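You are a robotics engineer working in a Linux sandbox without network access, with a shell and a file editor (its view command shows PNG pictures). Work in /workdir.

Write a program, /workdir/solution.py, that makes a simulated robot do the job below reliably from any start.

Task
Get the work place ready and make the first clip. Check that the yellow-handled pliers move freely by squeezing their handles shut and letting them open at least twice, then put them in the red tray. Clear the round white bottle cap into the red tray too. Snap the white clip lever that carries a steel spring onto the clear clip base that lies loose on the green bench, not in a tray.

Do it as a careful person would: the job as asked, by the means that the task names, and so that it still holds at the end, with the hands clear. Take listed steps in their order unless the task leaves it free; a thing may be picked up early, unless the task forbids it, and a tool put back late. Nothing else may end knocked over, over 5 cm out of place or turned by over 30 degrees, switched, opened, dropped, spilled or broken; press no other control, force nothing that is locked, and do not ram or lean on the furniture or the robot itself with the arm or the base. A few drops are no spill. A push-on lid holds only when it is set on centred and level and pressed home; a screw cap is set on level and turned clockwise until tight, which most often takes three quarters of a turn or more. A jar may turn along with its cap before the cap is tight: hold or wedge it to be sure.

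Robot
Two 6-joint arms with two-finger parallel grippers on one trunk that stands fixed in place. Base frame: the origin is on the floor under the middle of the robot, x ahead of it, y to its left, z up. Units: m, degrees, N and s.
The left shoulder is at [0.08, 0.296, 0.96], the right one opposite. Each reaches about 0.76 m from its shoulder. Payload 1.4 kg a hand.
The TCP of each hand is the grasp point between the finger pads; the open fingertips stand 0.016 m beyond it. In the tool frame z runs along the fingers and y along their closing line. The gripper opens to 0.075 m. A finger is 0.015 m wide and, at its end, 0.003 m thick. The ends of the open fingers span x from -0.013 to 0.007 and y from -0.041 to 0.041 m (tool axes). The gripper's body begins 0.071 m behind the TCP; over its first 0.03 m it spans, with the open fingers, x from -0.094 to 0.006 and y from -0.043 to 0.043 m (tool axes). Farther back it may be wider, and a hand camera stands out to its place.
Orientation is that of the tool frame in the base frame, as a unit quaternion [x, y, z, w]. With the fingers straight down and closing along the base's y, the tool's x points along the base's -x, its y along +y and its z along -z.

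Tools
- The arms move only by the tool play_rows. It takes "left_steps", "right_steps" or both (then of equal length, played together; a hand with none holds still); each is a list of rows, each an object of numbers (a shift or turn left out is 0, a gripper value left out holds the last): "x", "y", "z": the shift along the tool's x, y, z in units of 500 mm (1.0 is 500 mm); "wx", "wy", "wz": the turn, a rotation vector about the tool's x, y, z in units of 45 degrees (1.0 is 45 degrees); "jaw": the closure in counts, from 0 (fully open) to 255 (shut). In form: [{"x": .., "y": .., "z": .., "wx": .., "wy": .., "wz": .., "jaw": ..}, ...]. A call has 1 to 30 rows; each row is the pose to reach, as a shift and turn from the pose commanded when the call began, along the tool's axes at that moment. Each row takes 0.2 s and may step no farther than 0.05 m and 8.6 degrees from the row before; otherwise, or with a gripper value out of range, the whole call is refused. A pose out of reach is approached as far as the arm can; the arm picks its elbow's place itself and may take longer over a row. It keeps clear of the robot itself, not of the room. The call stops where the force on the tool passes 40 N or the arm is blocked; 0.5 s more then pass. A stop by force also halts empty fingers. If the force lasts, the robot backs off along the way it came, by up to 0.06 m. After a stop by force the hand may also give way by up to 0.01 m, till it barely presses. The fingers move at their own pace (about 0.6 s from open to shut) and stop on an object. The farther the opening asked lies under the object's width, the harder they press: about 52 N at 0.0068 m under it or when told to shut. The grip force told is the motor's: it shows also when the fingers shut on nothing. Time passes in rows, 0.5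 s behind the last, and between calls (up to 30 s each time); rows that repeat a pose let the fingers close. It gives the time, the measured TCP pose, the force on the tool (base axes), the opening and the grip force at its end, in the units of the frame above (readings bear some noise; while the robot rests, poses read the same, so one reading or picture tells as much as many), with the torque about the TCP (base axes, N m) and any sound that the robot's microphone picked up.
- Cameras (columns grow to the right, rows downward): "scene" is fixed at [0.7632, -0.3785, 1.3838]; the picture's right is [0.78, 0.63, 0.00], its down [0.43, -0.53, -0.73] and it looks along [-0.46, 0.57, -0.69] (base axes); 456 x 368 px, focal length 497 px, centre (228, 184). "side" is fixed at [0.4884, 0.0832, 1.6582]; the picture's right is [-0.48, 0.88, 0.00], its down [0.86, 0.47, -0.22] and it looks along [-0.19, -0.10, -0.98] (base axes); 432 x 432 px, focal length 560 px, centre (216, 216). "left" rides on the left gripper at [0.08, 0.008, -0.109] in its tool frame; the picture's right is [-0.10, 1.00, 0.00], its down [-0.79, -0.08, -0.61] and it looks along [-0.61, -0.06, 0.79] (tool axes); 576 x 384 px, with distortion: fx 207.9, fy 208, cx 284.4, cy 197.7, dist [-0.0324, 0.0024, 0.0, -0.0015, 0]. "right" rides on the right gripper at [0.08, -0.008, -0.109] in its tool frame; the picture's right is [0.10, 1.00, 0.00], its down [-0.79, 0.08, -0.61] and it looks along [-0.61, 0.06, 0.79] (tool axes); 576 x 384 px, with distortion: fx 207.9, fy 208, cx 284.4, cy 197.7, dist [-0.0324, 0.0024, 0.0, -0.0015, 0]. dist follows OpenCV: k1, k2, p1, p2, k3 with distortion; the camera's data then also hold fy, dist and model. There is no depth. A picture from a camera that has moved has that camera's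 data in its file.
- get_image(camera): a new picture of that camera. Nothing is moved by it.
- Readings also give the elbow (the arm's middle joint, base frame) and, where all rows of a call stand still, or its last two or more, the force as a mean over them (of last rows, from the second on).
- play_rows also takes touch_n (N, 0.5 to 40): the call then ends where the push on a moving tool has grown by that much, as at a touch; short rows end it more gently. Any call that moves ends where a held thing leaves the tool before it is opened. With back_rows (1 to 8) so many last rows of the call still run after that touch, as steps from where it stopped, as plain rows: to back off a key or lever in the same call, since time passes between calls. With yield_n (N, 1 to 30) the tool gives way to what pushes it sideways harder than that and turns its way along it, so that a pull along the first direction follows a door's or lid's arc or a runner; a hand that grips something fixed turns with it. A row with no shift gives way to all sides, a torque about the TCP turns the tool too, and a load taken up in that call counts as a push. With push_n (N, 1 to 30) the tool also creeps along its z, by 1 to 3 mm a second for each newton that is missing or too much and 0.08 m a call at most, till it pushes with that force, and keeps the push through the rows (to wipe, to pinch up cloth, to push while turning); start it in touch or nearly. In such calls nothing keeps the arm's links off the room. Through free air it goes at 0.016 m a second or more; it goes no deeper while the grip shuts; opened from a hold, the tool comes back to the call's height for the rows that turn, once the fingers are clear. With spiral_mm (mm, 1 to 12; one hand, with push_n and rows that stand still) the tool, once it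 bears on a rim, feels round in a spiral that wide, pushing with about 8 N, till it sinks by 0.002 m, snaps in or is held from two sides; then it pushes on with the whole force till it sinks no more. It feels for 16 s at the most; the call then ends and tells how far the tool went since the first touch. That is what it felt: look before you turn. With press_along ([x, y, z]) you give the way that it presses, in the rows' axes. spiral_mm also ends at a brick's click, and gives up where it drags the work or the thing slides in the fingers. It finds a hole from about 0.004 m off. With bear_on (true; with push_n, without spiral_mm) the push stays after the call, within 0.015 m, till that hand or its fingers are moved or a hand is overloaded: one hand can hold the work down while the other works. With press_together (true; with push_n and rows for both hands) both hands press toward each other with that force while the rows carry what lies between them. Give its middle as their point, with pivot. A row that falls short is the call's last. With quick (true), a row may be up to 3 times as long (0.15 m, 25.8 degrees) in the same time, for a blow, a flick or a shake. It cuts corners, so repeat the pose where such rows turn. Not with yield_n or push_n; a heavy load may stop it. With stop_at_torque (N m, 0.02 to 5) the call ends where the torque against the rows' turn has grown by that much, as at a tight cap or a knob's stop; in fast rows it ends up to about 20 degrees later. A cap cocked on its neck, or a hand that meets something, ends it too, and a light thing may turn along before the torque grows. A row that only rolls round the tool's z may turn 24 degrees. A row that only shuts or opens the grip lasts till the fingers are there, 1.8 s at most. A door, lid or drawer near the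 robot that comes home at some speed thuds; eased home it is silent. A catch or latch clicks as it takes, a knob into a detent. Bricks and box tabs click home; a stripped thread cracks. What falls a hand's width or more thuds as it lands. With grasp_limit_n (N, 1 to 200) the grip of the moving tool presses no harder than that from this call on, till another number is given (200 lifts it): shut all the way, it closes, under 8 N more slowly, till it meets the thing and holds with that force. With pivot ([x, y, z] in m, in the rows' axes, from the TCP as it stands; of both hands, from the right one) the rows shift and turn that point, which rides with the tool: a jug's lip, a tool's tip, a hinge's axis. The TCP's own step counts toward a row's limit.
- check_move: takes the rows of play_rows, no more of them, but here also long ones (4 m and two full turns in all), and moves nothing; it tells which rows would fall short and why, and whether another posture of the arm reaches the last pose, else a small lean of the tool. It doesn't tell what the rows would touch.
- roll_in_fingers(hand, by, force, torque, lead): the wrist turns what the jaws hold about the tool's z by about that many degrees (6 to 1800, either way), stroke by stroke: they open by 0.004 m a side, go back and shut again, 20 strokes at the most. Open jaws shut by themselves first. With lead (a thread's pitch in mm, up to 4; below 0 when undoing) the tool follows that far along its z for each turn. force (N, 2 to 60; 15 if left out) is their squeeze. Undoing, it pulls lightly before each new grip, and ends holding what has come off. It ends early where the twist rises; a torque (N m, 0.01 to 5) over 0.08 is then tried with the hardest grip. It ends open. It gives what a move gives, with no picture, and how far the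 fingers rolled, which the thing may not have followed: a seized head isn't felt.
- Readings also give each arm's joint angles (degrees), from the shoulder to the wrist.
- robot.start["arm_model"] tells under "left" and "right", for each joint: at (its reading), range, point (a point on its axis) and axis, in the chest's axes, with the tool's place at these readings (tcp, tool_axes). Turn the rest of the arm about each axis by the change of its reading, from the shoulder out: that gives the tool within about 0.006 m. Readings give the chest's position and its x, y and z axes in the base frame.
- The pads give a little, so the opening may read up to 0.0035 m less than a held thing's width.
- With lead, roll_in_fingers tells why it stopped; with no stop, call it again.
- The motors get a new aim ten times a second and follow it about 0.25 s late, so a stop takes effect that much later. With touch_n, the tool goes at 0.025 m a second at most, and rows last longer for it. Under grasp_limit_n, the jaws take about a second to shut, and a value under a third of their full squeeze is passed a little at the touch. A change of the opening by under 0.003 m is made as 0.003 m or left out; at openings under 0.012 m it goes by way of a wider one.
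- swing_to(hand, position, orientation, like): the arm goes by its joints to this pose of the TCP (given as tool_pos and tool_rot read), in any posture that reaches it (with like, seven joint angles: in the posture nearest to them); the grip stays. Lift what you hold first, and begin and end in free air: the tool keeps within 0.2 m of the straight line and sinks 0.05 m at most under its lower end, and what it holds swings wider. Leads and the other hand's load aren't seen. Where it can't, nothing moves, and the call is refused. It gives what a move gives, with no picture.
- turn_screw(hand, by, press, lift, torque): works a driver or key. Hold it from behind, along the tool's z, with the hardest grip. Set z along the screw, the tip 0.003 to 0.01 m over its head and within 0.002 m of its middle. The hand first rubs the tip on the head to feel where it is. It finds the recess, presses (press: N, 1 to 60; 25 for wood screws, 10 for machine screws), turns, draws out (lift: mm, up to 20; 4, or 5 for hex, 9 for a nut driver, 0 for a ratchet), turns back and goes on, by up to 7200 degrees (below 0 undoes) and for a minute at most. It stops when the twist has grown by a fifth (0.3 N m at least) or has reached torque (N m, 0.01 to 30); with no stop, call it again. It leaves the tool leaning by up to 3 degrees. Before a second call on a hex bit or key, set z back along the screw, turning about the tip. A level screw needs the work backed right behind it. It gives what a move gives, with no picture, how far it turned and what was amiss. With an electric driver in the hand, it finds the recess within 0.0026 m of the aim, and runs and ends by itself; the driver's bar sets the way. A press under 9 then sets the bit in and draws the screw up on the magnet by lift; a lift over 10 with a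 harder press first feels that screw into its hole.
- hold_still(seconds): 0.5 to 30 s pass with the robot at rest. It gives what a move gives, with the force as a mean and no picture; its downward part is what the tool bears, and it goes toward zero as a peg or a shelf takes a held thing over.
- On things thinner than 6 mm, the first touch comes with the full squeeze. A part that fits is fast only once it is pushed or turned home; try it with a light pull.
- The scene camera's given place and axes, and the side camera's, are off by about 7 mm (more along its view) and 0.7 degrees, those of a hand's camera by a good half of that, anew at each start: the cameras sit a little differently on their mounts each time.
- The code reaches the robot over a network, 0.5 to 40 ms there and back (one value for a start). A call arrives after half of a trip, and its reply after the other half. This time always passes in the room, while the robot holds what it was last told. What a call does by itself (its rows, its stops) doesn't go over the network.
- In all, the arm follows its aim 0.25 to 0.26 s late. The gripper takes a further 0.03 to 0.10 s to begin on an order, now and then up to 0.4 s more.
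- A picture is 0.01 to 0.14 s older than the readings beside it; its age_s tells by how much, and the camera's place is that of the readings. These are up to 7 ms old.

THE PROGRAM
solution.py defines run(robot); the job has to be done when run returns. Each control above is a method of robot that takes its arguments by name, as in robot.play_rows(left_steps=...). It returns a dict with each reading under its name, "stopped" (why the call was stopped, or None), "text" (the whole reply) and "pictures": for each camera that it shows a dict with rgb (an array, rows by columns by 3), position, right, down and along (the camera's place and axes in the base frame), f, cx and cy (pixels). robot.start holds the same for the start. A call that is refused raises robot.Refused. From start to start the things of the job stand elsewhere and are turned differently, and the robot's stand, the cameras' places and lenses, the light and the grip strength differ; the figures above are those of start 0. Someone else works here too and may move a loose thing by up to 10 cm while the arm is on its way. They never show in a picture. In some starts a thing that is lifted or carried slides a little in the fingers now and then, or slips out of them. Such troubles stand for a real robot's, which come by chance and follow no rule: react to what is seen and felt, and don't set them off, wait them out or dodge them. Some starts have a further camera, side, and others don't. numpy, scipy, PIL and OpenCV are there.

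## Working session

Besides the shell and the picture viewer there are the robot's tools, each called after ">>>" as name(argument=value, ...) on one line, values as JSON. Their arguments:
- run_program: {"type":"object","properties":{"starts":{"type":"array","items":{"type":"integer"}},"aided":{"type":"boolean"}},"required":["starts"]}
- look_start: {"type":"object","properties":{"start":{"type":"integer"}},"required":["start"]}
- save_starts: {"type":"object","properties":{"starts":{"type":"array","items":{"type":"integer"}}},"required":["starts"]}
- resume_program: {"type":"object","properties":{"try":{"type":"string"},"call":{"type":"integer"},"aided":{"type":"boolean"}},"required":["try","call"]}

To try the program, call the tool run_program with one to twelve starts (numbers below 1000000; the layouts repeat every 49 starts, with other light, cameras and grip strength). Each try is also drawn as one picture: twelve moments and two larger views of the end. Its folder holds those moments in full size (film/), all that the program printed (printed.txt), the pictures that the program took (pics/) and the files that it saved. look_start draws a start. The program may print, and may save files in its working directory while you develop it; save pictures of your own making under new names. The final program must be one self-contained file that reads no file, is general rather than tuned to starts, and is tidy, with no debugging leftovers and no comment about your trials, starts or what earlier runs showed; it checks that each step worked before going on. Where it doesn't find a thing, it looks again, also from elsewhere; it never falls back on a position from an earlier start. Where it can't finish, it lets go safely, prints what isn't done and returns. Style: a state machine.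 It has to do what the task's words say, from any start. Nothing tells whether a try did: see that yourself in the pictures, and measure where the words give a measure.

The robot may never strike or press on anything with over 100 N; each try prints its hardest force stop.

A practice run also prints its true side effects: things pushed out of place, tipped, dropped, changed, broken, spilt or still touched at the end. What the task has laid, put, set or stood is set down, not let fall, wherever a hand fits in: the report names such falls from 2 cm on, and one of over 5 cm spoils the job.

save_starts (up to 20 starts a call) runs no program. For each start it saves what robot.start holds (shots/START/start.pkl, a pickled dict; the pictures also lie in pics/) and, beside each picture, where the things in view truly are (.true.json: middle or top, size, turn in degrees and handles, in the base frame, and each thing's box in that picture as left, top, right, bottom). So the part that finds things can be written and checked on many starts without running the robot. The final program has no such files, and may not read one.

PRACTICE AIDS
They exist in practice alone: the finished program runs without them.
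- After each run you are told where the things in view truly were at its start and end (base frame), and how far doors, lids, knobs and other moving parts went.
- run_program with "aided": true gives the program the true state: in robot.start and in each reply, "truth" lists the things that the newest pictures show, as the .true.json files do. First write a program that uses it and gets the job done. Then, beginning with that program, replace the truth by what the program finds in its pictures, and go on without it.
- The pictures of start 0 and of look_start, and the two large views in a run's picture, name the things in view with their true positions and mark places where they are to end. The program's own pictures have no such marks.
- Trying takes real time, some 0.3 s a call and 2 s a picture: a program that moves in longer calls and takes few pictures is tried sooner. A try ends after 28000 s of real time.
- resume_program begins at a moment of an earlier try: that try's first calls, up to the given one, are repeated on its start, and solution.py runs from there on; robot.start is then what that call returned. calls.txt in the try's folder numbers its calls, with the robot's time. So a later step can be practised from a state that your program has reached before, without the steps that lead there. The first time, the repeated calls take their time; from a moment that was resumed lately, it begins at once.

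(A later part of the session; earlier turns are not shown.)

View /workdir/dev/m1.png

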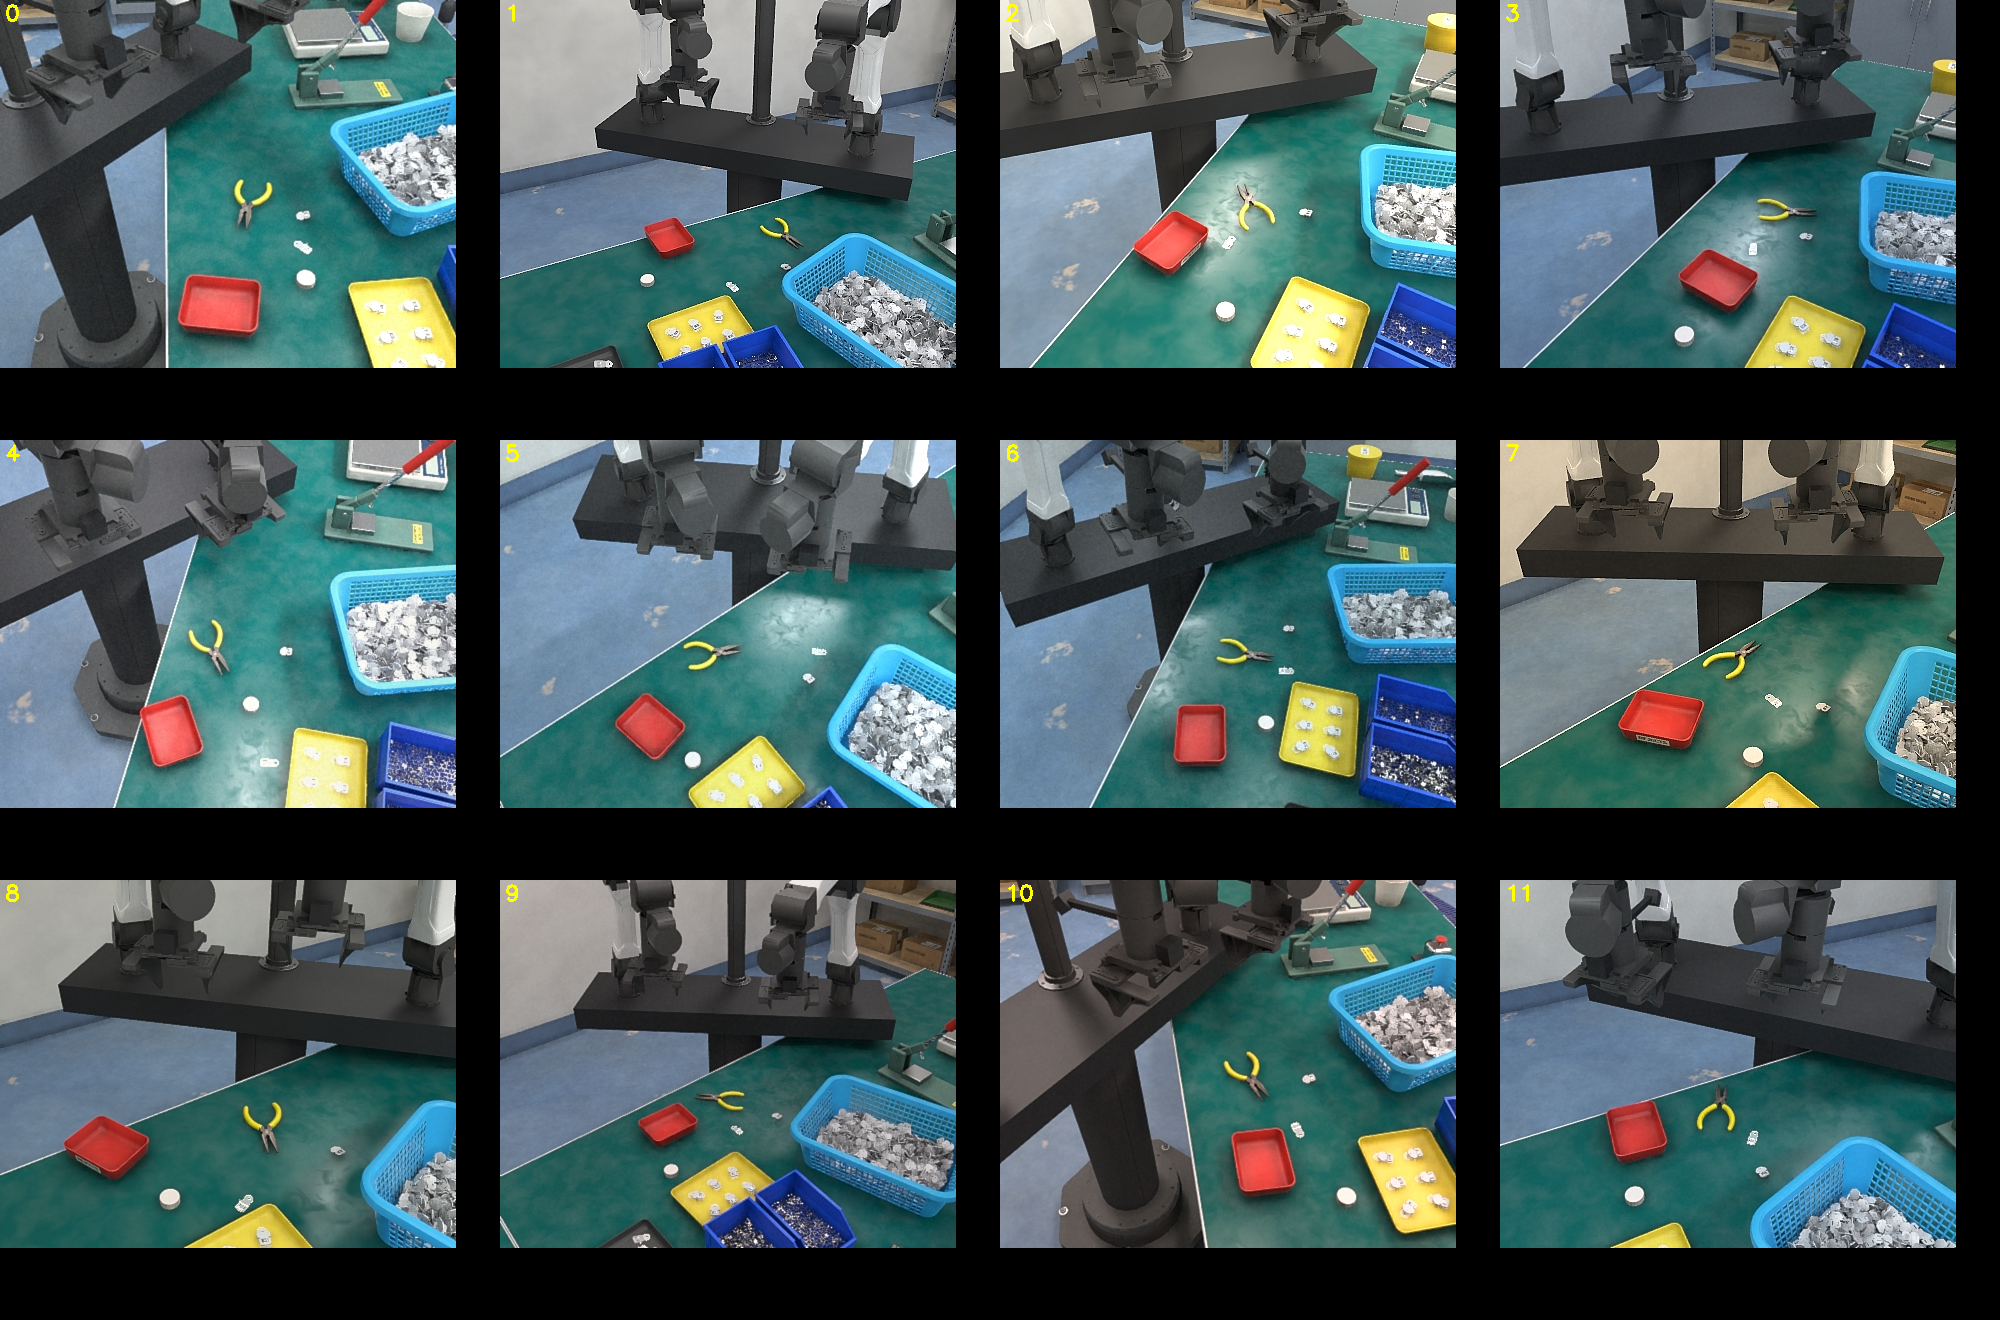

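```bash
cd /workdir; cat > dev/crops.py <<'E'
import pickle, json, numpy as np, cv2,sys
names=['sprung white clip lever','clear clip base','finished spring clip','long-nose pliers']
rows=[]
for n in names:
    ims=[]
    for i in range(49):
        s=pickle.load(open(f'shots/{i}/start.pkl','rb'))
        for cam in ['scene']:
            for t in json.load(open(f'shots/{i}/pics/000_{cam}.true.json'))['things']:
                if t['name']==n and 'box' in t and len(ims)<8:
                    b=t['box']; c=((b[0]+b[2])/2,(b[1]+b[3])/2); r=40 if 'pli' in n else 16
                    im=cv2.getRectSubPix(s['pictures'][cam]['rgb'],(2*r,2*r),c)
                    im=cv2.resize(im,(240,240),interpolation=cv2.INTER_CUBIC)
                    cv2.putText(im,'%d y%d'%(i,t['yaw']),(5,20),0,0.6,(255,255,0),1)
                    ims.append(im)
    while len(ims)<8: ims.append(np.zeros((240,240,3),np.uint8))
    rows.append(np.hstack(ims))
cv2.imwrite('dev/m2.png',np.vstack(rows)[...,::-1])
E
python3 dev/crops.py; grep -h -o '{"name": "\(finished spring clip\|clip thumb lever\)"[^}]*}' shots/*/pics/000_scene.true.json | head -12
```

```text
{"name": "clip thumb lever", "centre": [0.637, 0.109, 0.758], "moves": "turns", "axis": [0.36, -0.93, 0.0], "pivot": [0.638, 0.109, 0.757], "now": -0.0, "shut_open": [0.0, 8.0], "box": [214, 311, 223, 321]}
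{"name": "clip thumb lever", "centre": [0.637, 0.038, 0.758], "moves": "turns", "axis": [0.36, -0.93, 0.0], "pivot": [0.638, 0.038, 0.757], "now": -0.0, "shut_open": [0.0, 8.0], "box": [378, 271, 393, 282]}
{"name": "clip thumb lever", "centre": [0.673, 0.072, 0.758], "moves": "turns", "axis": [0.74, -0.67, 0.0], "pivot": [0.674, 0.073, 0.757], "now": -0.0, "shut_open": [0.0, 8.0], "box": [407, 268, 423, 279]}
{"name": "clip thumb lever", "centre": [0.671, 0.004, 0.758], "moves": "turns", "axis": [0.8, -0.6, 0.0], "pivot": [0.671, 0.005, 0.757], "now": -0.0, "shut_open": [0.0, 8.0], "box": [390, 296, 406, 309]}
{"name": "clip thumb lever", "centre": [0.637, -0.033, 0.758], "moves": "turns", "axis": [0.36, -0.93, 0.0], "pivot": [0.638, -0.032, 0.757], "now": -0.0, "shut_open": [0.0, 8.0]}
{"name": "clip thumb lever", "centre": [0.671, -0.067, 0.758], "moves": "turns", "axis": [0.8, -0.6, 0.0], "pivot": [0.671, -0.066, 0.757], "now": -0.0, "shut_open": [0.0, 8.0]}
{"name": "clip thumb lever", "centre": [0.701, -0.097, 0.758], "moves": "turns", "axis": [0.99, -0.16, 0.0], "pivot": [0.701, -0.096, 0.757], "now": -0.0, "shut_open": [0.0, 8.0]}
{"name": "clip thumb lever", "centre": [0.673, 0.001, 0.758], "moves": "turns", "axis": [0.74, -0.67, 0.0], "pivot": [0.674, 0.002, 0.757], "now": -0.0, "shut_open": [0.0, 8.0]}
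{"name": "clip thumb lever", "centre": [0.601, 0.003, 0.758], "moves": "turns", "axis": [0.36, -0.93, 0.0], "pivot": [0.602, 0.003, 0.757], "now": -0.0, "shut_open": [0.0, 8.0], "box": [138, 282, 147, 292]}
{"name": "clip thumb lever", "centre": [0.677, -0.114, 0.758], "moves": "turns", "axis": [0.59, -0.81, 0.0], "pivot": [0.678, -0.114, 0.757], "now": -0.0, "shut_open": [0.0, 8.0], "box": [41, 261, 55, 272]}
{"name": "clip thumb lever", "centre": [0.677, -0.071, 0.758], "moves": "turns", "axis": [0.15, -0.99, 0.0], "pivot": [0.678, -0.071, 0.757], "now": -0.0, "shut_open": [0.0, 8.0], "box": [51, 275, 66, 287]}
{"name": "clip thumb lever", "centre": [0.677, -0.023, 0.758], "moves": "turns", "axis": [-0.4, -0.92, 0.0], "pivot": [0.678, -0.024, 0.757], "now": -0.0, "shut_open": [0.0, 8.0], "box": [64, 293, 79, 303]}
```

View /workdir/dev/m2.png

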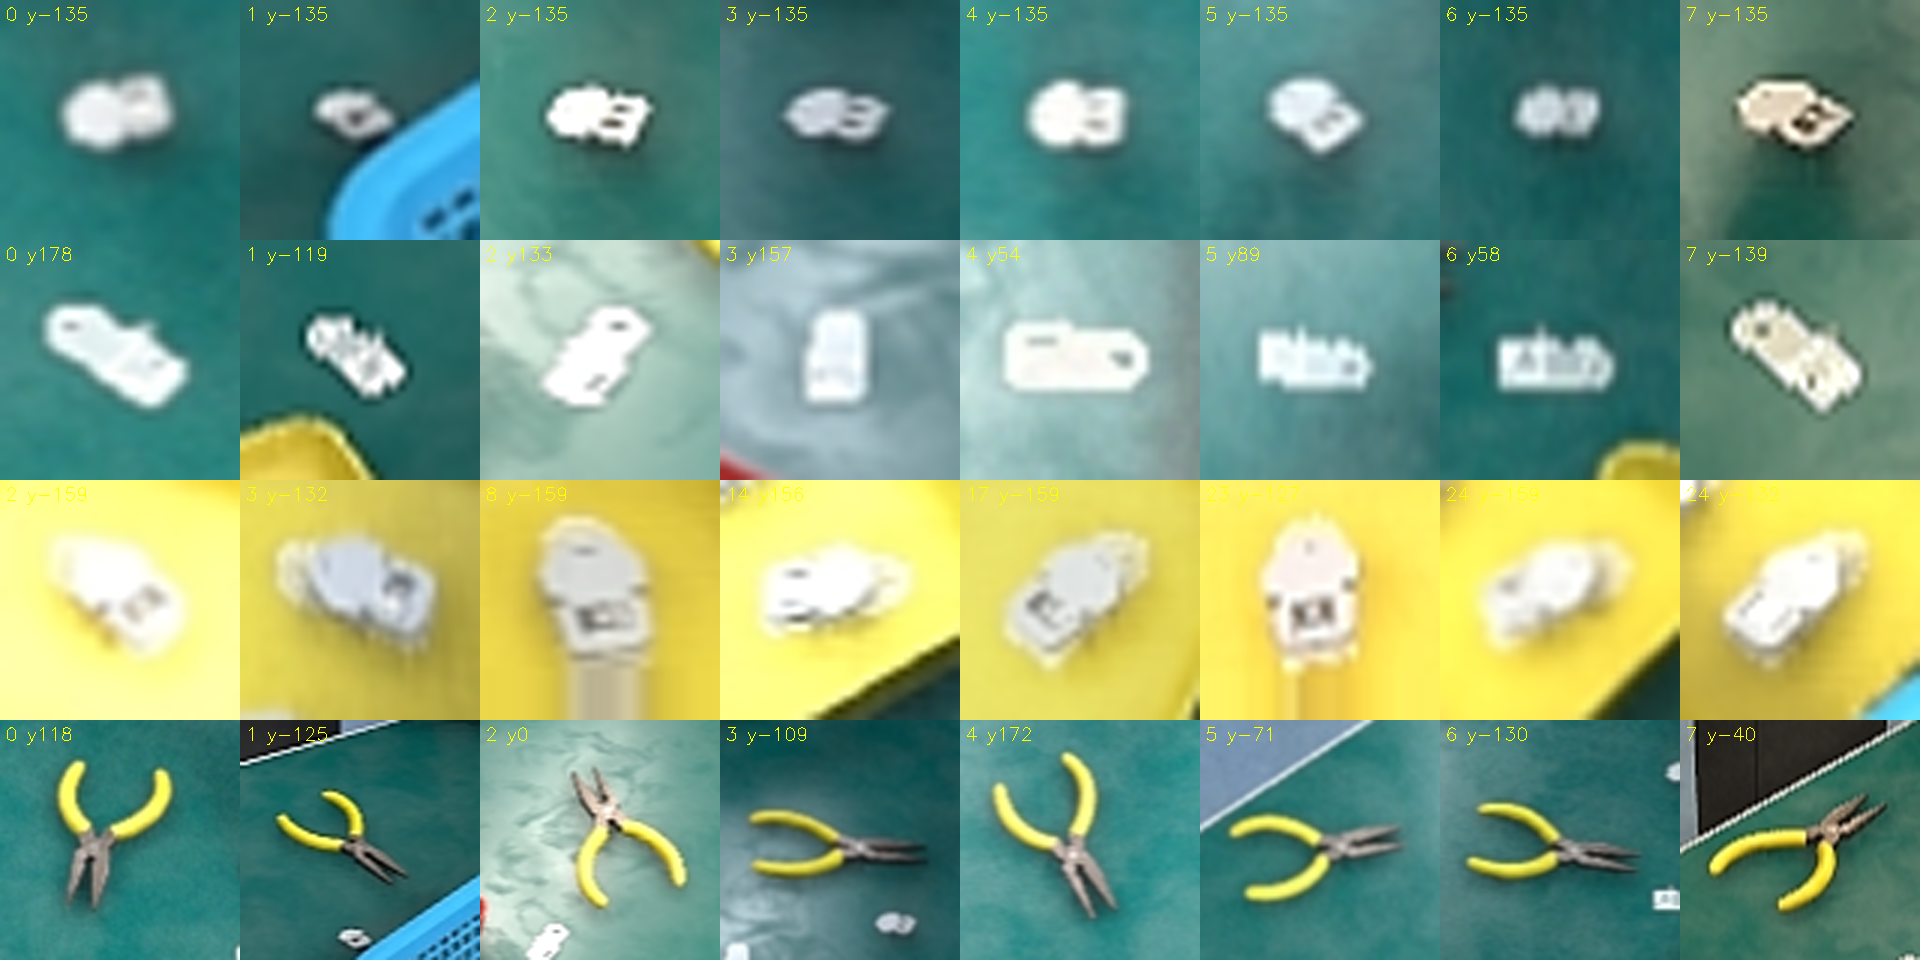

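```bash
cd /workdir; cat > dev/lib0.py <<'E'
import numpy as np, cv2, pickle, time
from scipy.spatial.transform import Rotation as Rot

def down(yaw_deg=0.0, tilt=0.0):
    """tool frame, fingers down; yaw about base z; tilt about tool y"""
    R0=np.diag([-1.,1.,-1.])
    return Rot.from_euler('z',yaw_deg,degrees=True).as_matrix()@R0@Rot.from_euler('y',tilt,degrees=True).as_matrix()

class Bot:
    def __init__(s,robot):
        s.r=robot; s.last=robot.start; s.log=[('start',{},robot.start)]; s.n=0
    def call(s,name,**k):
        t=time.time()
        r=getattr(s.r,name)(**k)
        s.log.append((name,k,r))
        if 'left_tool_pos' in r: s.last=r
        s.n+=1
        return r
    def pose(s,h):
        return np.array(s.last[h+'_tool_pos']),Rot.from_quat(s.last[h+'_tool_rot']).as_matrix()
    def rows(s,h,p,R,jaw=None,step=0.04,astep=8.0,nmin=1):
        p0,R0=s.pose(h)
        d=R0.T@(np.asarray(p)-p0); w=Rot.from_matrix(R0.T@R).as_rotvec(degrees=True)
        n=max(nmin,int(np.ceil(max(np.linalg.norm(d)/step,np.linalg.norm(w)/astep))))
        out=[]
        for i in range(1,n+1):
            a=i/n
            row=dict(zip(['x','y','z','wx','wy','wz'],[float(v) for v in np.r_[d*a/0.5,w*a/45]]))
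            if jaw is not None: row['jaw']=jaw
            out.append(row)
        return out
    def go(s,h,p,R,jaw=None,it=2,**k):
        for i in range(it):
            r=s.call('play_rows',**{h+'_steps':s.rows(h,p,R,jaw)},**k)
            p1,R1=s.pose(h)
            print('go',h,'err mm',np.round((p1-p)*1000,1),'deg',np.round(Rot.from_matrix(R1@R.T).as_rotvec(degrees=True),1),r['stopped'],r[h+'_ft_force'],list(r['pictures']),r['time'])
        return r
    def rel(s,h,d=(0,0,0),w=(0,0,0),jaw=None,n=1,**k):
        p0,R0=s.pose(h)
        return s.call('play_rows',**{h+'_steps':s.rows(h,p0+np.array(d),Rot.from_rotvec(w,degrees=True).as_matrix()@R0,jaw,nmin=n)},**k)
    def pic(s,c):
        return s.call('get_image',camera=c)
    def save(s):
        pickle.dump(s.log,open('log.pkl','wb'))
def truth(r,name):
    for t in r['truth'] if isinstance(r['truth'],list) else r['truth']['things']:
        if t['name']==name: return t
E
cat > dev/e1.py <<'E'
def run(robot):
    b=Bot(robot)
    try:
        print(type(robot.start['truth']), str(robot.start['truth'])[:600])
        lev=np.array([0.486,0.161,0.754]); base=np.array([0.523,0.104,0.753])
        r=b.go('left',lev+[0,0,0.10],down(0))
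        print(r['text']); print(r.keys())
        r=b.pic('left'); print(r['text']); print(r.keys())
        b.go('left',lev+[0,0,0.04],down(45)); b.pic('left')
        b.go('left',lev+[0,0,0.04],down(-45)); b.pic('left')
        b.go('left',base+[0,0,0.04],down(0)); b.pic('left')
        b.go('left',base+[0,0,0.04],down(-90)); b.pic('left')
        b.rel('left',jaw=255,n=4); b.pic('left'); b.pic('scene')
        b.rel('left',jaw=170,n=4); b.pic('left')
    finally:
        b.save()
E
cat dev/lib0.py dev/e1.py > solution.py
```

```text
(no output)
```

>>> run_program(starts=[0], aided=true)

```text
start 0: the program ran to its end; ended at 16 s after 20 calls; force stops 0; side effects: none; picture: runs/004_start0/film.png
truly, at the start (base frame, m): pliers handle middle [0.382, 0.122, 0.755], turned to -0.0 degrees (shut 0.0, open 18.0); long-nose pliers middle [0.407, 0.129, 0.755], turned 118.0 degrees; reject tray top [0.499, -0.074, 0.754], turned -147.0 degrees; white bottle cap middle [0.564, 0.049, 0.755], turned 147.0 degrees; clear clip base middle [0.523, 0.104, 0.753], turned 178.0 degrees; press lever middle [0.347, 0.531, 0.911], turned to -0.0 degrees (shut 0.0, open 42.0); sprung white clip lever middle [0.486, 0.161, 0.754], turned -135.0 degrees; red reject tray middle [0.499, -0.074, 0.764], turned -147.0 degrees; spring press middle [0.352, 0.536, 0.789], turned 135.0 degrees; small blue basket middle [0.619, 0.371, 0.801], turned 151.0 degrees
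truly, at the end (base frame, m): pliers handle middle [0.437, 0.104, 0.755], turned to -0.0 degrees (shut 0.0, open 18.0); long-nose pliers middle [0.452, 0.084, 0.755], turned 51.0 degrees; reject tray top [0.499, -0.074, 0.754], turned -147.0 degrees; white bottle cap middle [0.564, 0.049, 0.755], turned 147.0 degrees; clear clip base middle [0.523, 0.104, 0.753], turned 178.0 degrees; sprung white clip lever middle [0.486, 0.161, 0.754], turned -135.0 degrees; steel clip spring middle [0.49, 0.165, 0.754], turned -135.0 degrees; finished spring clip middle [0.669, 0.072, 0.757], turned -159.0 degrees; clip thumb lever middle [0.672, 0.073, 0.758], turned to -0.0 degrees (shut 0.0, open 8.0); red reject tray middle [0.499, -0.074, 0.764], turned -147.0 degrees; clip thumb lever middle [0.709, 0.107, 0.758], turned to -0.0 degrees (shut 0.0, open 8.0); clip thumb lever middle [0.706, 0.039, 0.758], turned to -0.0 degrees (shut 0.0, open 8.0); finished spring clip middle [0.704, 0.037, 0.757], turned -127.0 degrees; yellow parts tray middle [0.723, 0.059, 0.759], turned 135.0 degrees; finished spring clip middle [0.739, 0.073, 0.757], turned -138.0 degrees; clip thumb lever middle [0.741, 0.075, 0.758], turned to -0.0 degrees (shut 0.0, open 8.0)
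truly, parts that move: pliers handle turns from 0 (shut) to 18 (open) degrees: -0 at the start, -0 to -0 on the way, -0 at the end; press lever turns from 0 (shut) to 42 (open) degrees: -0 at the start, -0 to -0 on the way, -0 at the end; clip thumb lever turns from 0 (shut) to 8 (open) degrees: -0 at the start, -0 to -0 on the way, -0 at the end; clip thumb lever turns from 0 (shut) to 8 (open) degrees: -0 at the start, -0 to -0 on the way, -0 at the end; clip thumb lever turns from 0 (shut) to 8 (open) degrees: -0 at the start, -0 to -0 on the way, -0 at the end; clip thumb lever turns from 0 (shut) to 8 (open) degrees: -0 at the start, -0 to -0 on the way, -0 at the end
0]}, {'name': 'long-nose pliers', 'centre': [0.407, 0.129, 0.755], 'size': [0.12, 0.047, 0.01], 'yaw': 118.0, 'tilt': 0, 'foot_top_z': [0.75, 0.76]}, {'name': 'reject tray', 'top': [0.499, -0.074, 0.754], 'size': [0.096, 0.071], 'yaw': -147.0}, {'name': 'white bottle cap', 'centre': [0.564, 0.049, 0.755], 'size': [0.029, 0.028, 0.011], 'yaw': 147.0, 'tilt': 0, 'foot_top_z': [0.75, 0.761]}, {'
go left err mm [-0.2 -0.1  2.6] deg [-0.6 -0.5  0. ] None [-11.1, 3.6, -0.3] [] 1.9
go left err mm [0.3 0.6 0.3] deg [ 0.1  0.1 -0.1] None [-7.6, 2.8, -0.8] [] 2.7
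time: 2.7
left_tool_pos: [0.4863, 0.1616, 0.8543]
left_tool_rot: [0.001, 1.0, 0.001, -0.001]
left_ft_force: [-7.6, 2.8, -0.8]
left_torque: [-0.07, 0.0, -0.01]
left_finger_gap: 0.075
left_grip_force: 0.1
left_joint angles: [16.4, 56.0, 0.0, 50.7, 73.4, 90.1, 16.3]
left_elbow: [0.2891, 0.2319, 1.1081]
right_tool_pos: [0.2616, -0.0736, 1.0159]
right_tool_rot: [-0.002, 1.0, 0.002, -0.003]
right_ft_force: [0.4, -0.3, 0.1]
right_torque: [-0.01, 0.0, -0.04]
right_finger_gap: 0.075
right_grip_force: 0.0
right_joint angles: [42.5, 14.4, 0.0, 80.1, 85.5, 89.7, 42.4]
right_elbow: [0.123, -0.2421, 1.2159]
left joints allow a turn about the tool's z of: [140.0, -100.0]
chest position: [-0.0001, 0.0001, 0.9598]
chest axes: [[1.0, 0.0, 0.0], [0.0, 1.0, 0.0], [0.0, 0.0, 1.0]]
dict_keys(['stopped', 'text', 'time', 'left_tool_pos', 'left_tool_rot', 'left_ft_force', 'left_torque', 'left_finger_gap', 'left_grip_force', 'left_joint angles', 'left_elbow', 'right_tool_pos', 'right_tool_rot', 'right_ft_force', 'right_torque', 'right_finger_gap', 'right_grip_force', 'right_joint angles', 'right_elbow', "left joints allow a turn about the tool's z of", 'chest position', 'chest axes', 'truth', 'pictures'])
taken
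dict_keys(['stopped', 'text', 'taken', 'truth', 'pictures'])
go left err mm [13.1 -6.3 10.8] deg [ 0.4 -3.1 -1.2] None [5.3, -3.9, 4.5] [] 4.4
go left err mm [ 9.  -6.1 10.5] deg [-0.4 -3.3 -0.7] None [-0.4, -4.3, 8.7] [] 5.1
go left err mm [-22.8  13.  -17.3] deg [0.8 6.4 2.4] None [5.0, -1.5, -0.2] [] 8.2
go left err mm [ -7.8   1.1 -14.8] deg [-0.1  1.9  0.2] None [-3.2, 1.2, -1.3] [] 8.9
go left err mm [-1.8 11.7 14.9] deg [ -0.9  -2.9 -11.4] None [-5.9, 3.2, 1.1] [] 10.4
go left err mm [-8.1 13.  -1.1] deg [ -0.3  -0.5 -10.6] None [0.7, -0.2, -1.6] [] 11.2
go left err mm [-6.8 12.2  2.9] deg [-1.4 -0.7 76.2] None [4.2, -1.0, -2.6] [] 11.9
go left err mm [-5.5  9.7  5.6] deg [-1.8 -0.9 64.9] None [1.3, -0.4, 0.0] [] 12.8
```

```bash
cd /workdir; ls -R runs/004_start0 | head -60; cat runs/004_start0/calls.txt | cut -c1-200; python3 -c "
import pickle
L=pickle.load(open('runs/004_start0/log.pkl','rb'))
for n,k,r in L[4:]:
    if n=='play_rows':
        print(len(k['left_steps']), [l for l in r['text'].split('\n') if not l.startswith(('right','chest','left_elb','left_grip'))])
"
```

```text
runs/004_start0:
calls.txt
film
film.png
log.pkl
pics
printed.txt
solution.py

runs/004_start0/film:
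00_0s.png
01_0s.png
02_5s.png
03_5s.png
04_5s.png
05_10s.png
06_10s.png
07_15s.png
08_15s.png
09_15s.png
10_16s.png
11_16s.png

runs/004_start0/pics:
000_left.json
000_left.png
000_right.json
000_right.png
000_scene.json
000_scene.png
000_side.json
000_side.png
003_left.json
003_left.png
007_left.json
007_left.png
010_left.json
010_left.png
014_left.json
014_left.png
017_left.json
017_left.png
019_left.json
019_left.png
020_scene.json
020_scene.png
022_left.json
022_left.png
1 1.9 s play_rows
2 2.7 s play_rows
3 2.7 s get_image
4 4.4 s play_rows
5 5.1 s play_rows
6 5.1 s get_image
7 8.2 s play_rows
8 8.9 s play_rows
9 8.9 s get_image
10 10.4 s play_rows
11 11.2 s play_rows
12 11.2 s get_image
13 11.9 s play_rows
14 12.8 s play_rows
15 12.8 s get_image
16 14.7 s play_rows
17 14.7 s get_image
18 14.7 s get_image
19 16.3 s play_rows
20 16.3 s get_image
6 ['time: 4.4', 'left_tool_pos: [0.4991, 0.1547, 0.8048]', 'left_tool_rot: [-0.373, 0.927, -0.007, 0.026]', 'left_ft_force: [5.3, -3.9, 4.5]', 'left_torque: [0.65, 0.01, -0.17]', 'left_finger_gap: 0.0747', 'left_joint angles: [14.1, 52.9, 0.0, 67.6, 56.5, 91.1, 58.0]', "left joints allow a turn about the tool's z of: [180.0, -50.0]"]
1 ['time: 5.1', 'left_tool_pos: [0.495, 0.1549, 0.8045]', 'left_tool_rot: [-0.377, 0.926, -0.014, 0.025]', 'left_ft_force: [-0.4, -4.3, 8.7]', 'left_torque: [1.06, 0.03, -0.19]', 'left_finger_gap: 0.0745', 'left_joint angles: [13.9, 51.4, 0.0, 70.5, 54.8, 90.4, 58.3]', "left joints allow a turn about the tool's z of: [180.0, -50.0]"]
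12 ['time: 8.2', 'left_tool_pos: [0.4632, 0.174, 0.7767]', 'left_tool_rot: [0.363, 0.93, -0.015, -0.054]', 'left_ft_force: [5.0, -1.5, -0.2]', 'left_torque: [0.12, 0.04, 0.04]', 'left_finger_gap: 0.075', 'left_joint angles: [19.1, 60.2, 0.0, 61.9, 64.1, 88.5, -23.6]', "left joints allow a turn about the tool's z of: [90.0, -140.0]"]
1 ['time: 8.9', 'left_tool_pos: [0.4782, 0.1621, 0.7792]', 'left_tool_rot: [0.381, 0.924, -0.007, -0.015]', 'left_ft_force: [-3.2, 1.2, -1.3]', 'left_torque: [-0.01, -0.02, 0.05]', 'left_finger_gap: 0.075', 'left_joint angles: [20.3, 59.4, 0.0, 61.9, 60.5, 89.2, -24.5]', "left joints allow a turn about the tool's z of: [90.0, -150.0]"]
6 ['time: 10.4', 'left_tool_pos: [0.5212, 0.1157, 0.8079]', 'left_tool_rot: [0.099, 0.995, -0.008, 0.025]', 'left_ft_force: [-5.9, 3.2, 1.1]', 'left_torque: [-0.06, 0.0, -0.06]', 'left_finger_gap: 0.075', 'left_joint angles: [20.9, 76.8, 0.0, 20.2, 80.1, 89.9, 9.6]', "left hand out of reach, approached as far as the arm can: row 5 (row 5: the arm can't take that pose from this posture; short by 0.007 m and 3.0 degrees)", "left joints allow a turn about the tool's z of: [130.0, -110.0]"]
2 ['time: 11.2', 'left_tool_pos: [0.5149, 0.117, 0.7919]', 'left_tool_rot: [0.092, 0.996, -0.003, 0.004]', 'left_ft_force: [0.7, -0.2, -1.6]', 'left_torque: [-0.02, 0.0, -0.02]', 'left_finger_gap: 0.075', 'left_joint angles: [20.9, 81.5, 0.0, 14.5, 83.4, 89.8, 10.4]', "left hand out of reach, approached as far as the arm can: row 1 (row 1: the arm can't take that pose from this posture; short by 0.008 m and 5.0 degrees)", "left joints allow a turn about the tool's z of: [130.0, -110.0]"]
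10 ['time: 11.9', 'left_tool_pos: [0.5162, 0.1162, 0.7959]', 'left_tool_rot: [0.12, 0.993, -0.004, 0.012]', 'left_ft_force: [4.2, -1.0, -2.6]', 'left_torque: [-0.05, 0.04, 0.03]', 'left_finger_gap: 0.075', 'left_joint angles: [21.3, 78.0, 0.0, 20.6, 79.9, 89.9, 7.5]', "left hand out of reach, approached as far as the arm can: row 1 (row 1: the arm can't take that pose from this posture; short by 0.003 m and 4.0 degrees)", "left joints allow a turn about the tool's z of: [130.0, -110.0]"]
10 ['time: 12.8', 'left_tool_pos: [0.5175, 0.1137, 0.7986]', 'left_tool_rot: [0.217, 0.976, -0.005, 0.016]', 'left_ft_force: [1.3, -0.4, 0.0]', 'left_torque: [-0.02, -0.05, 0.0]', 'left_finger_gap: 0.075', 'left_joint angles: [22.3, 80.2, 0.0, 15.6, 82.3, 89.8, -2.8]', "left hand out of reach, approached as far as the arm can: row 2 (row 2: the arm can't take that pose from this posture; short by 0.003 m and 4.0 degrees)", "left joints allow a turn about the tool's z of: [110.0, -120.0]"]
4 ['time: 14.7', 'left_tool_pos: [0.5144, 0.115, 0.7956]', 'left_tool_rot: [0.22, 0.975, -0.002, 0.009]', 'left_ft_force: [-1.4, 1.8, 0.2]', 'left_mean force: [-0.32, 0.36, -0.67]', 'left_torque: [-0.04, -0.07, 0.03]', 'left_finger_gap: 0.0', 'left_joint angles: [22.4, 79.0, 0.0, 18.9, 81.1, 89.9, -3.0]', "left joints allow a turn about the tool's z of: [110.0, -120.0]"]
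4 ['time: 16.3', 'left_tool_pos: [0.5145, 0.115, 0.7957]', 'left_tool_rot: [0.219, 0.976, -0.002, 0.009]', 'left_ft_force: [-0.2, 0.8, -0.2]', 'left_mean force: [-0.35, 0.34, -0.38]', 'left_torque: [-0.06, 0.0, 0.01]', 'left_finger_gap: 0.025', 'left_joint angles: [22.4, 78.8, 0.0, 19.1, 81.0, 89.9, -2.9]', "left joints allow a turn about the tool's z of: [110.0, -120.0]"]
```

View /workdir/runs/004_start0/film.png

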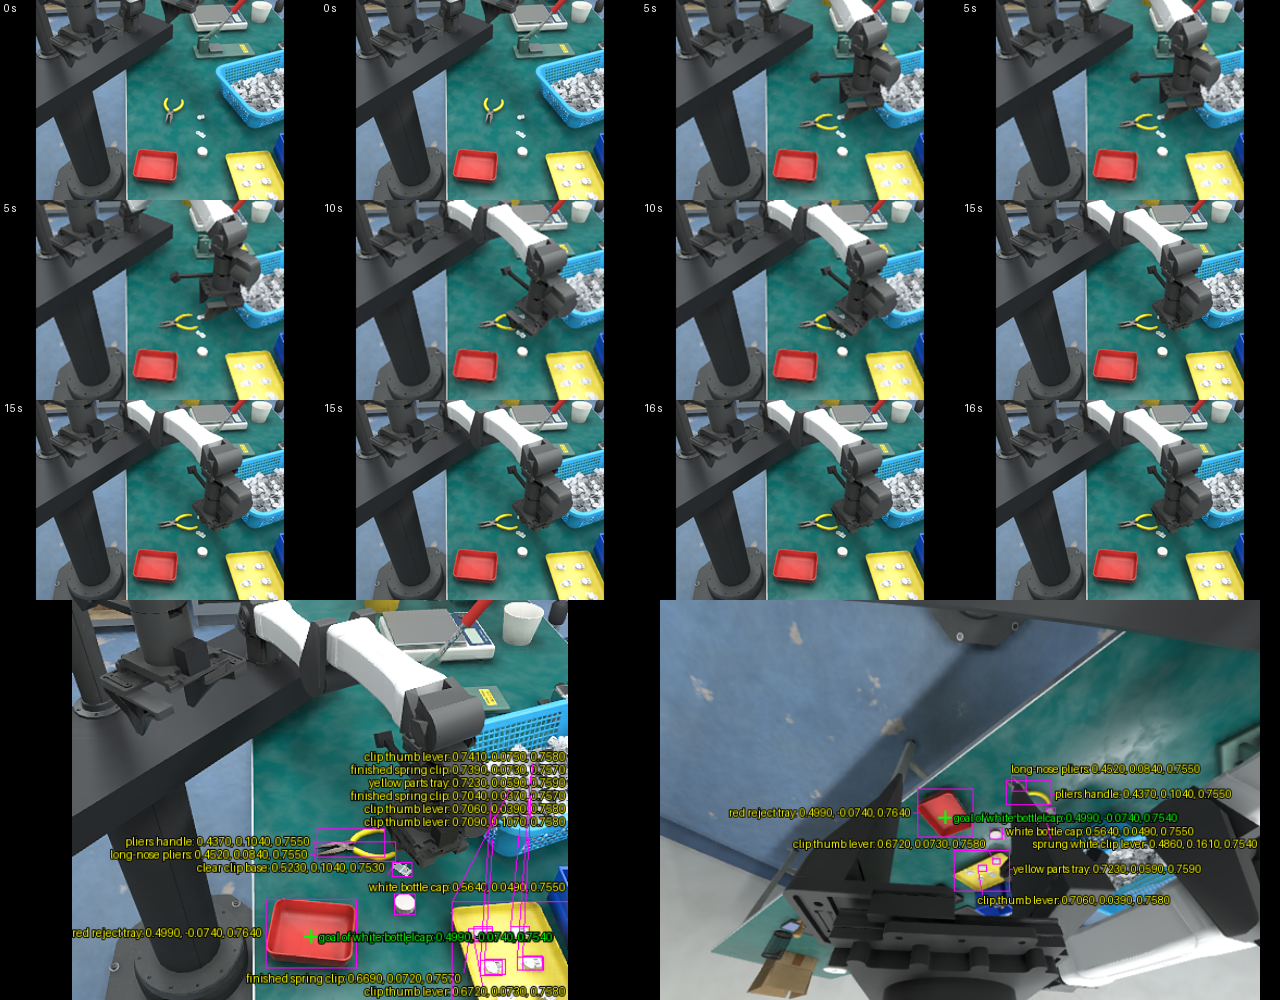

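```bash
cd /workdir; python3 -c "
import cv2,numpy as np
d='runs/004_start0/pics/'
ims=[cv2.imread(d+n+'_left.png') for n in ['003','007','010','014','019','022']]
cv2.imwrite('dev/a.png',np.vstack([np.hstack(ims[:3]),np.hstack(ims[3:])]))
"
```

```text
(no output)
```

View /workdir/dev/a.png

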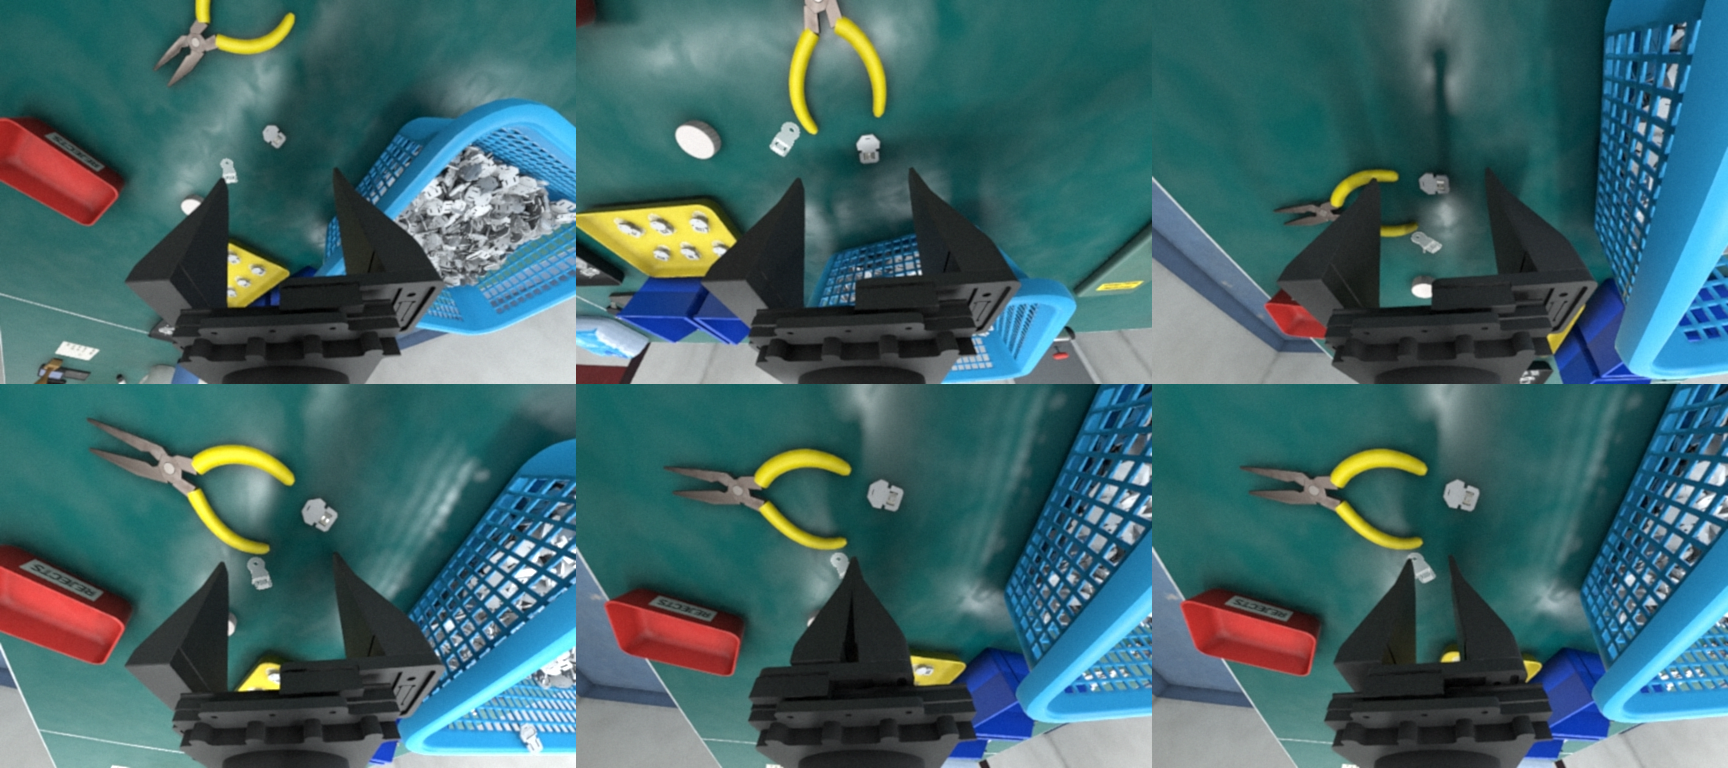

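```bash
cd /workdir; python3 -c "
import cv2,numpy as np
d='runs/004_start0/pics/'
def c(n,x,y,r=26):
    im=cv2.getRectSubPix(cv2.imread(d+n+'_left.png'),(2*r,2*r),(x,y))
    return cv2.resize(im,(416,416),interpolation=cv2.INTER_CUBIC)
ims=[c('007',293,150),c('010',283,184),c('014',319,130),c('019',309,111),c('007',209,139),c('010',274,242),c('014',260,190),c('022',272,184)]
cv2.imwrite('dev/a.png',np.vstack([np.hstack(ims[:4]),np.hstack(ims[4:])]))
"; grep -h -o '{"name": "\(steel clip spring\|finished spring clip\)"[^}]*}' -r shots runs| sort | uniq | head -5; python3 -c "
import pickle
L=pickle.load(open('/workdir/runs/004_start0/log.pkl','rb'))
for t in L[-1][2]['truth']: print(t)
" | cut -c1-250
```

```text
{"name": "finished spring clip", "centre": [0.599, 0.001, 0.757], "size": [0.031, 0.014, 0.007], "yaw": -159.0, "tilt": 0, "foot_top_z": [0.754, 0.761], "box": [91, 325, 110, 342]}
{"name": "finished spring clip", "centre": [0.599, 0.001, 0.757], "size": [0.031, 0.014, 0.007], "yaw": -159.0, "tilt": 0, "foot_top_z": [0.754, 0.761]}
{"name": "finished spring clip", "centre": [0.599, 0.072, 0.757], "size": [0.031, 0.014, 0.007], "yaw": -159.0, "tilt": 0, "foot_top_z": [0.754, 0.761], "box": [257, 347, 271, 368]}
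{"name": "finished spring clip", "centre": [0.599, 0.072, 0.757], "size": [0.031, 0.014, 0.007], "yaw": -159.0, "tilt": 0, "foot_top_z": [0.754, 0.761]}
{"name": "finished spring clip", "centre": [0.634, -0.034, 0.757], "size": [0.031, 0.014, 0.007], "yaw": -159.0, "tilt": 0, "foot_top_z": [0.754, 0.761], "box": [142, 335, 158, 355]}
{'name': 'pliers handle', 'centre': [0.437, 0.104, 0.755], 'handles': [[0.441, 0.13, 0.755]], 'moves': 'turns', 'axis': [0.0, 0.0, -1.0], 'pivot': [0.432, 0.081, 0.755], 'now': -0.0, 'shut_open': [0.0, 18.0]}
{'name': 'long-nose pliers', 'centre': [0.452, 0.084, 0.755], 'size': [0.12, 0.047, 0.01], 'yaw': 51.0, 'tilt': 0, 'foot_top_z': [0.75, 0.76]}
{'name': 'reject tray', 'top': [0.499, -0.074, 0.754], 'size': [0.096, 0.071], 'yaw': -147.0}
{'name': 'white bottle cap', 'centre': [0.564, 0.049, 0.755], 'size': [0.029, 0.028, 0.011], 'yaw': 147.0, 'tilt': 0, 'foot_top_z': [0.75, 0.761]}
{'name': 'clear clip base', 'centre': [0.523, 0.104, 0.753], 'size': [0.031, 0.014, 0.007], 'yaw': 178.0, 'tilt': 0, 'foot_top_z': [0.75, 0.757]}
{'name': 'sprung white clip lever', 'centre': [0.486, 0.161, 0.754], 'size': [0.022, 0.018, 0.002], 'yaw': -135.0, 'tilt': 13, 'foot_top_z': [0.75, 0.757]}
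{'name': 'steel clip spring', 'centre': [0.49, 0.165, 0.754], 'size': [0.005, 0.008, 0.007], 'yaw': -135.0, 'tilt': 13, 'foot_top_z': [0.75, 0.758]}
{'name': 'finished spring clip', 'centre': [0.669, 0.072, 0.757], 'size': [0.031, 0.014, 0.007], 'yaw': -159.0, 'tilt': 0, 'foot_top_z': [0.754, 0.761]}
{'name': 'clip thumb lever', 'centre': [0.672, 0.073, 0.758], 'moves': 'turns', 'axis': [0.36, -0.93, 0.0], 'pivot': [0.673, 0.074, 0.757], 'now': -0.0, 'shut_open': [0.0, 8.0]}
{'name': 'red reject tray', 'centre': [0.499, -0.074, 0.764], 'size': [0.11, 0.085, 0.028], 'yaw': -147.0, 'tilt': 0, 'foot_top_z': [0.75, 0.778]}
{'name': 'clip thumb lever', 'centre': [0.709, 0.107, 0.758], 'moves': 'turns', 'axis': [0.74, -0.67, 0.0], 'pivot': [0.71, 0.108, 0.757], 'now': -0.0, 'shut_open': [0.0, 8.0]}
{'name': 'clip thumb lever', 'centre': [0.706, 0.039, 0.758], 'moves': 'turns', 'axis': [0.8, -0.6, 0.0], 'pivot': [0.707, 0.04, 0.757], 'now': -0.0, 'shut_open': [0.0, 8.0]}
{'name': 'finished spring clip', 'centre': [0.704, 0.037, 0.757], 'size': [0.031, 0.014, 0.007], 'yaw': -127.0, 'tilt': 0, 'foot_top_z': [0.754, 0.761]}
{'name': 'yellow parts tray', 'centre': [0.723, 0.059, 0.759], 'size': [0.17, 0.125, 0.018], 'yaw': 135.0, 'tilt': 0, 'foot_top_z': [0.75, 0.768]}
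{'name': 'finished spring clip', 'centre': [0.739, 0.073, 0.757], 'size': [0.031, 0.014, 0.007], 'yaw': -138.0, 'tilt': 0, 'foot_top_z': [0.754, 0.761]}
{'name': 'clip thumb lever', 'centre': [0.741, 0.075, 0.758], 'moves': 'turns', 'axis': [0.66, -0.75, 0.0], 'pivot': [0.742, 0.076, 0.757], 'now': -0.0, 'shut_open': [0.0, 8.0]}
```

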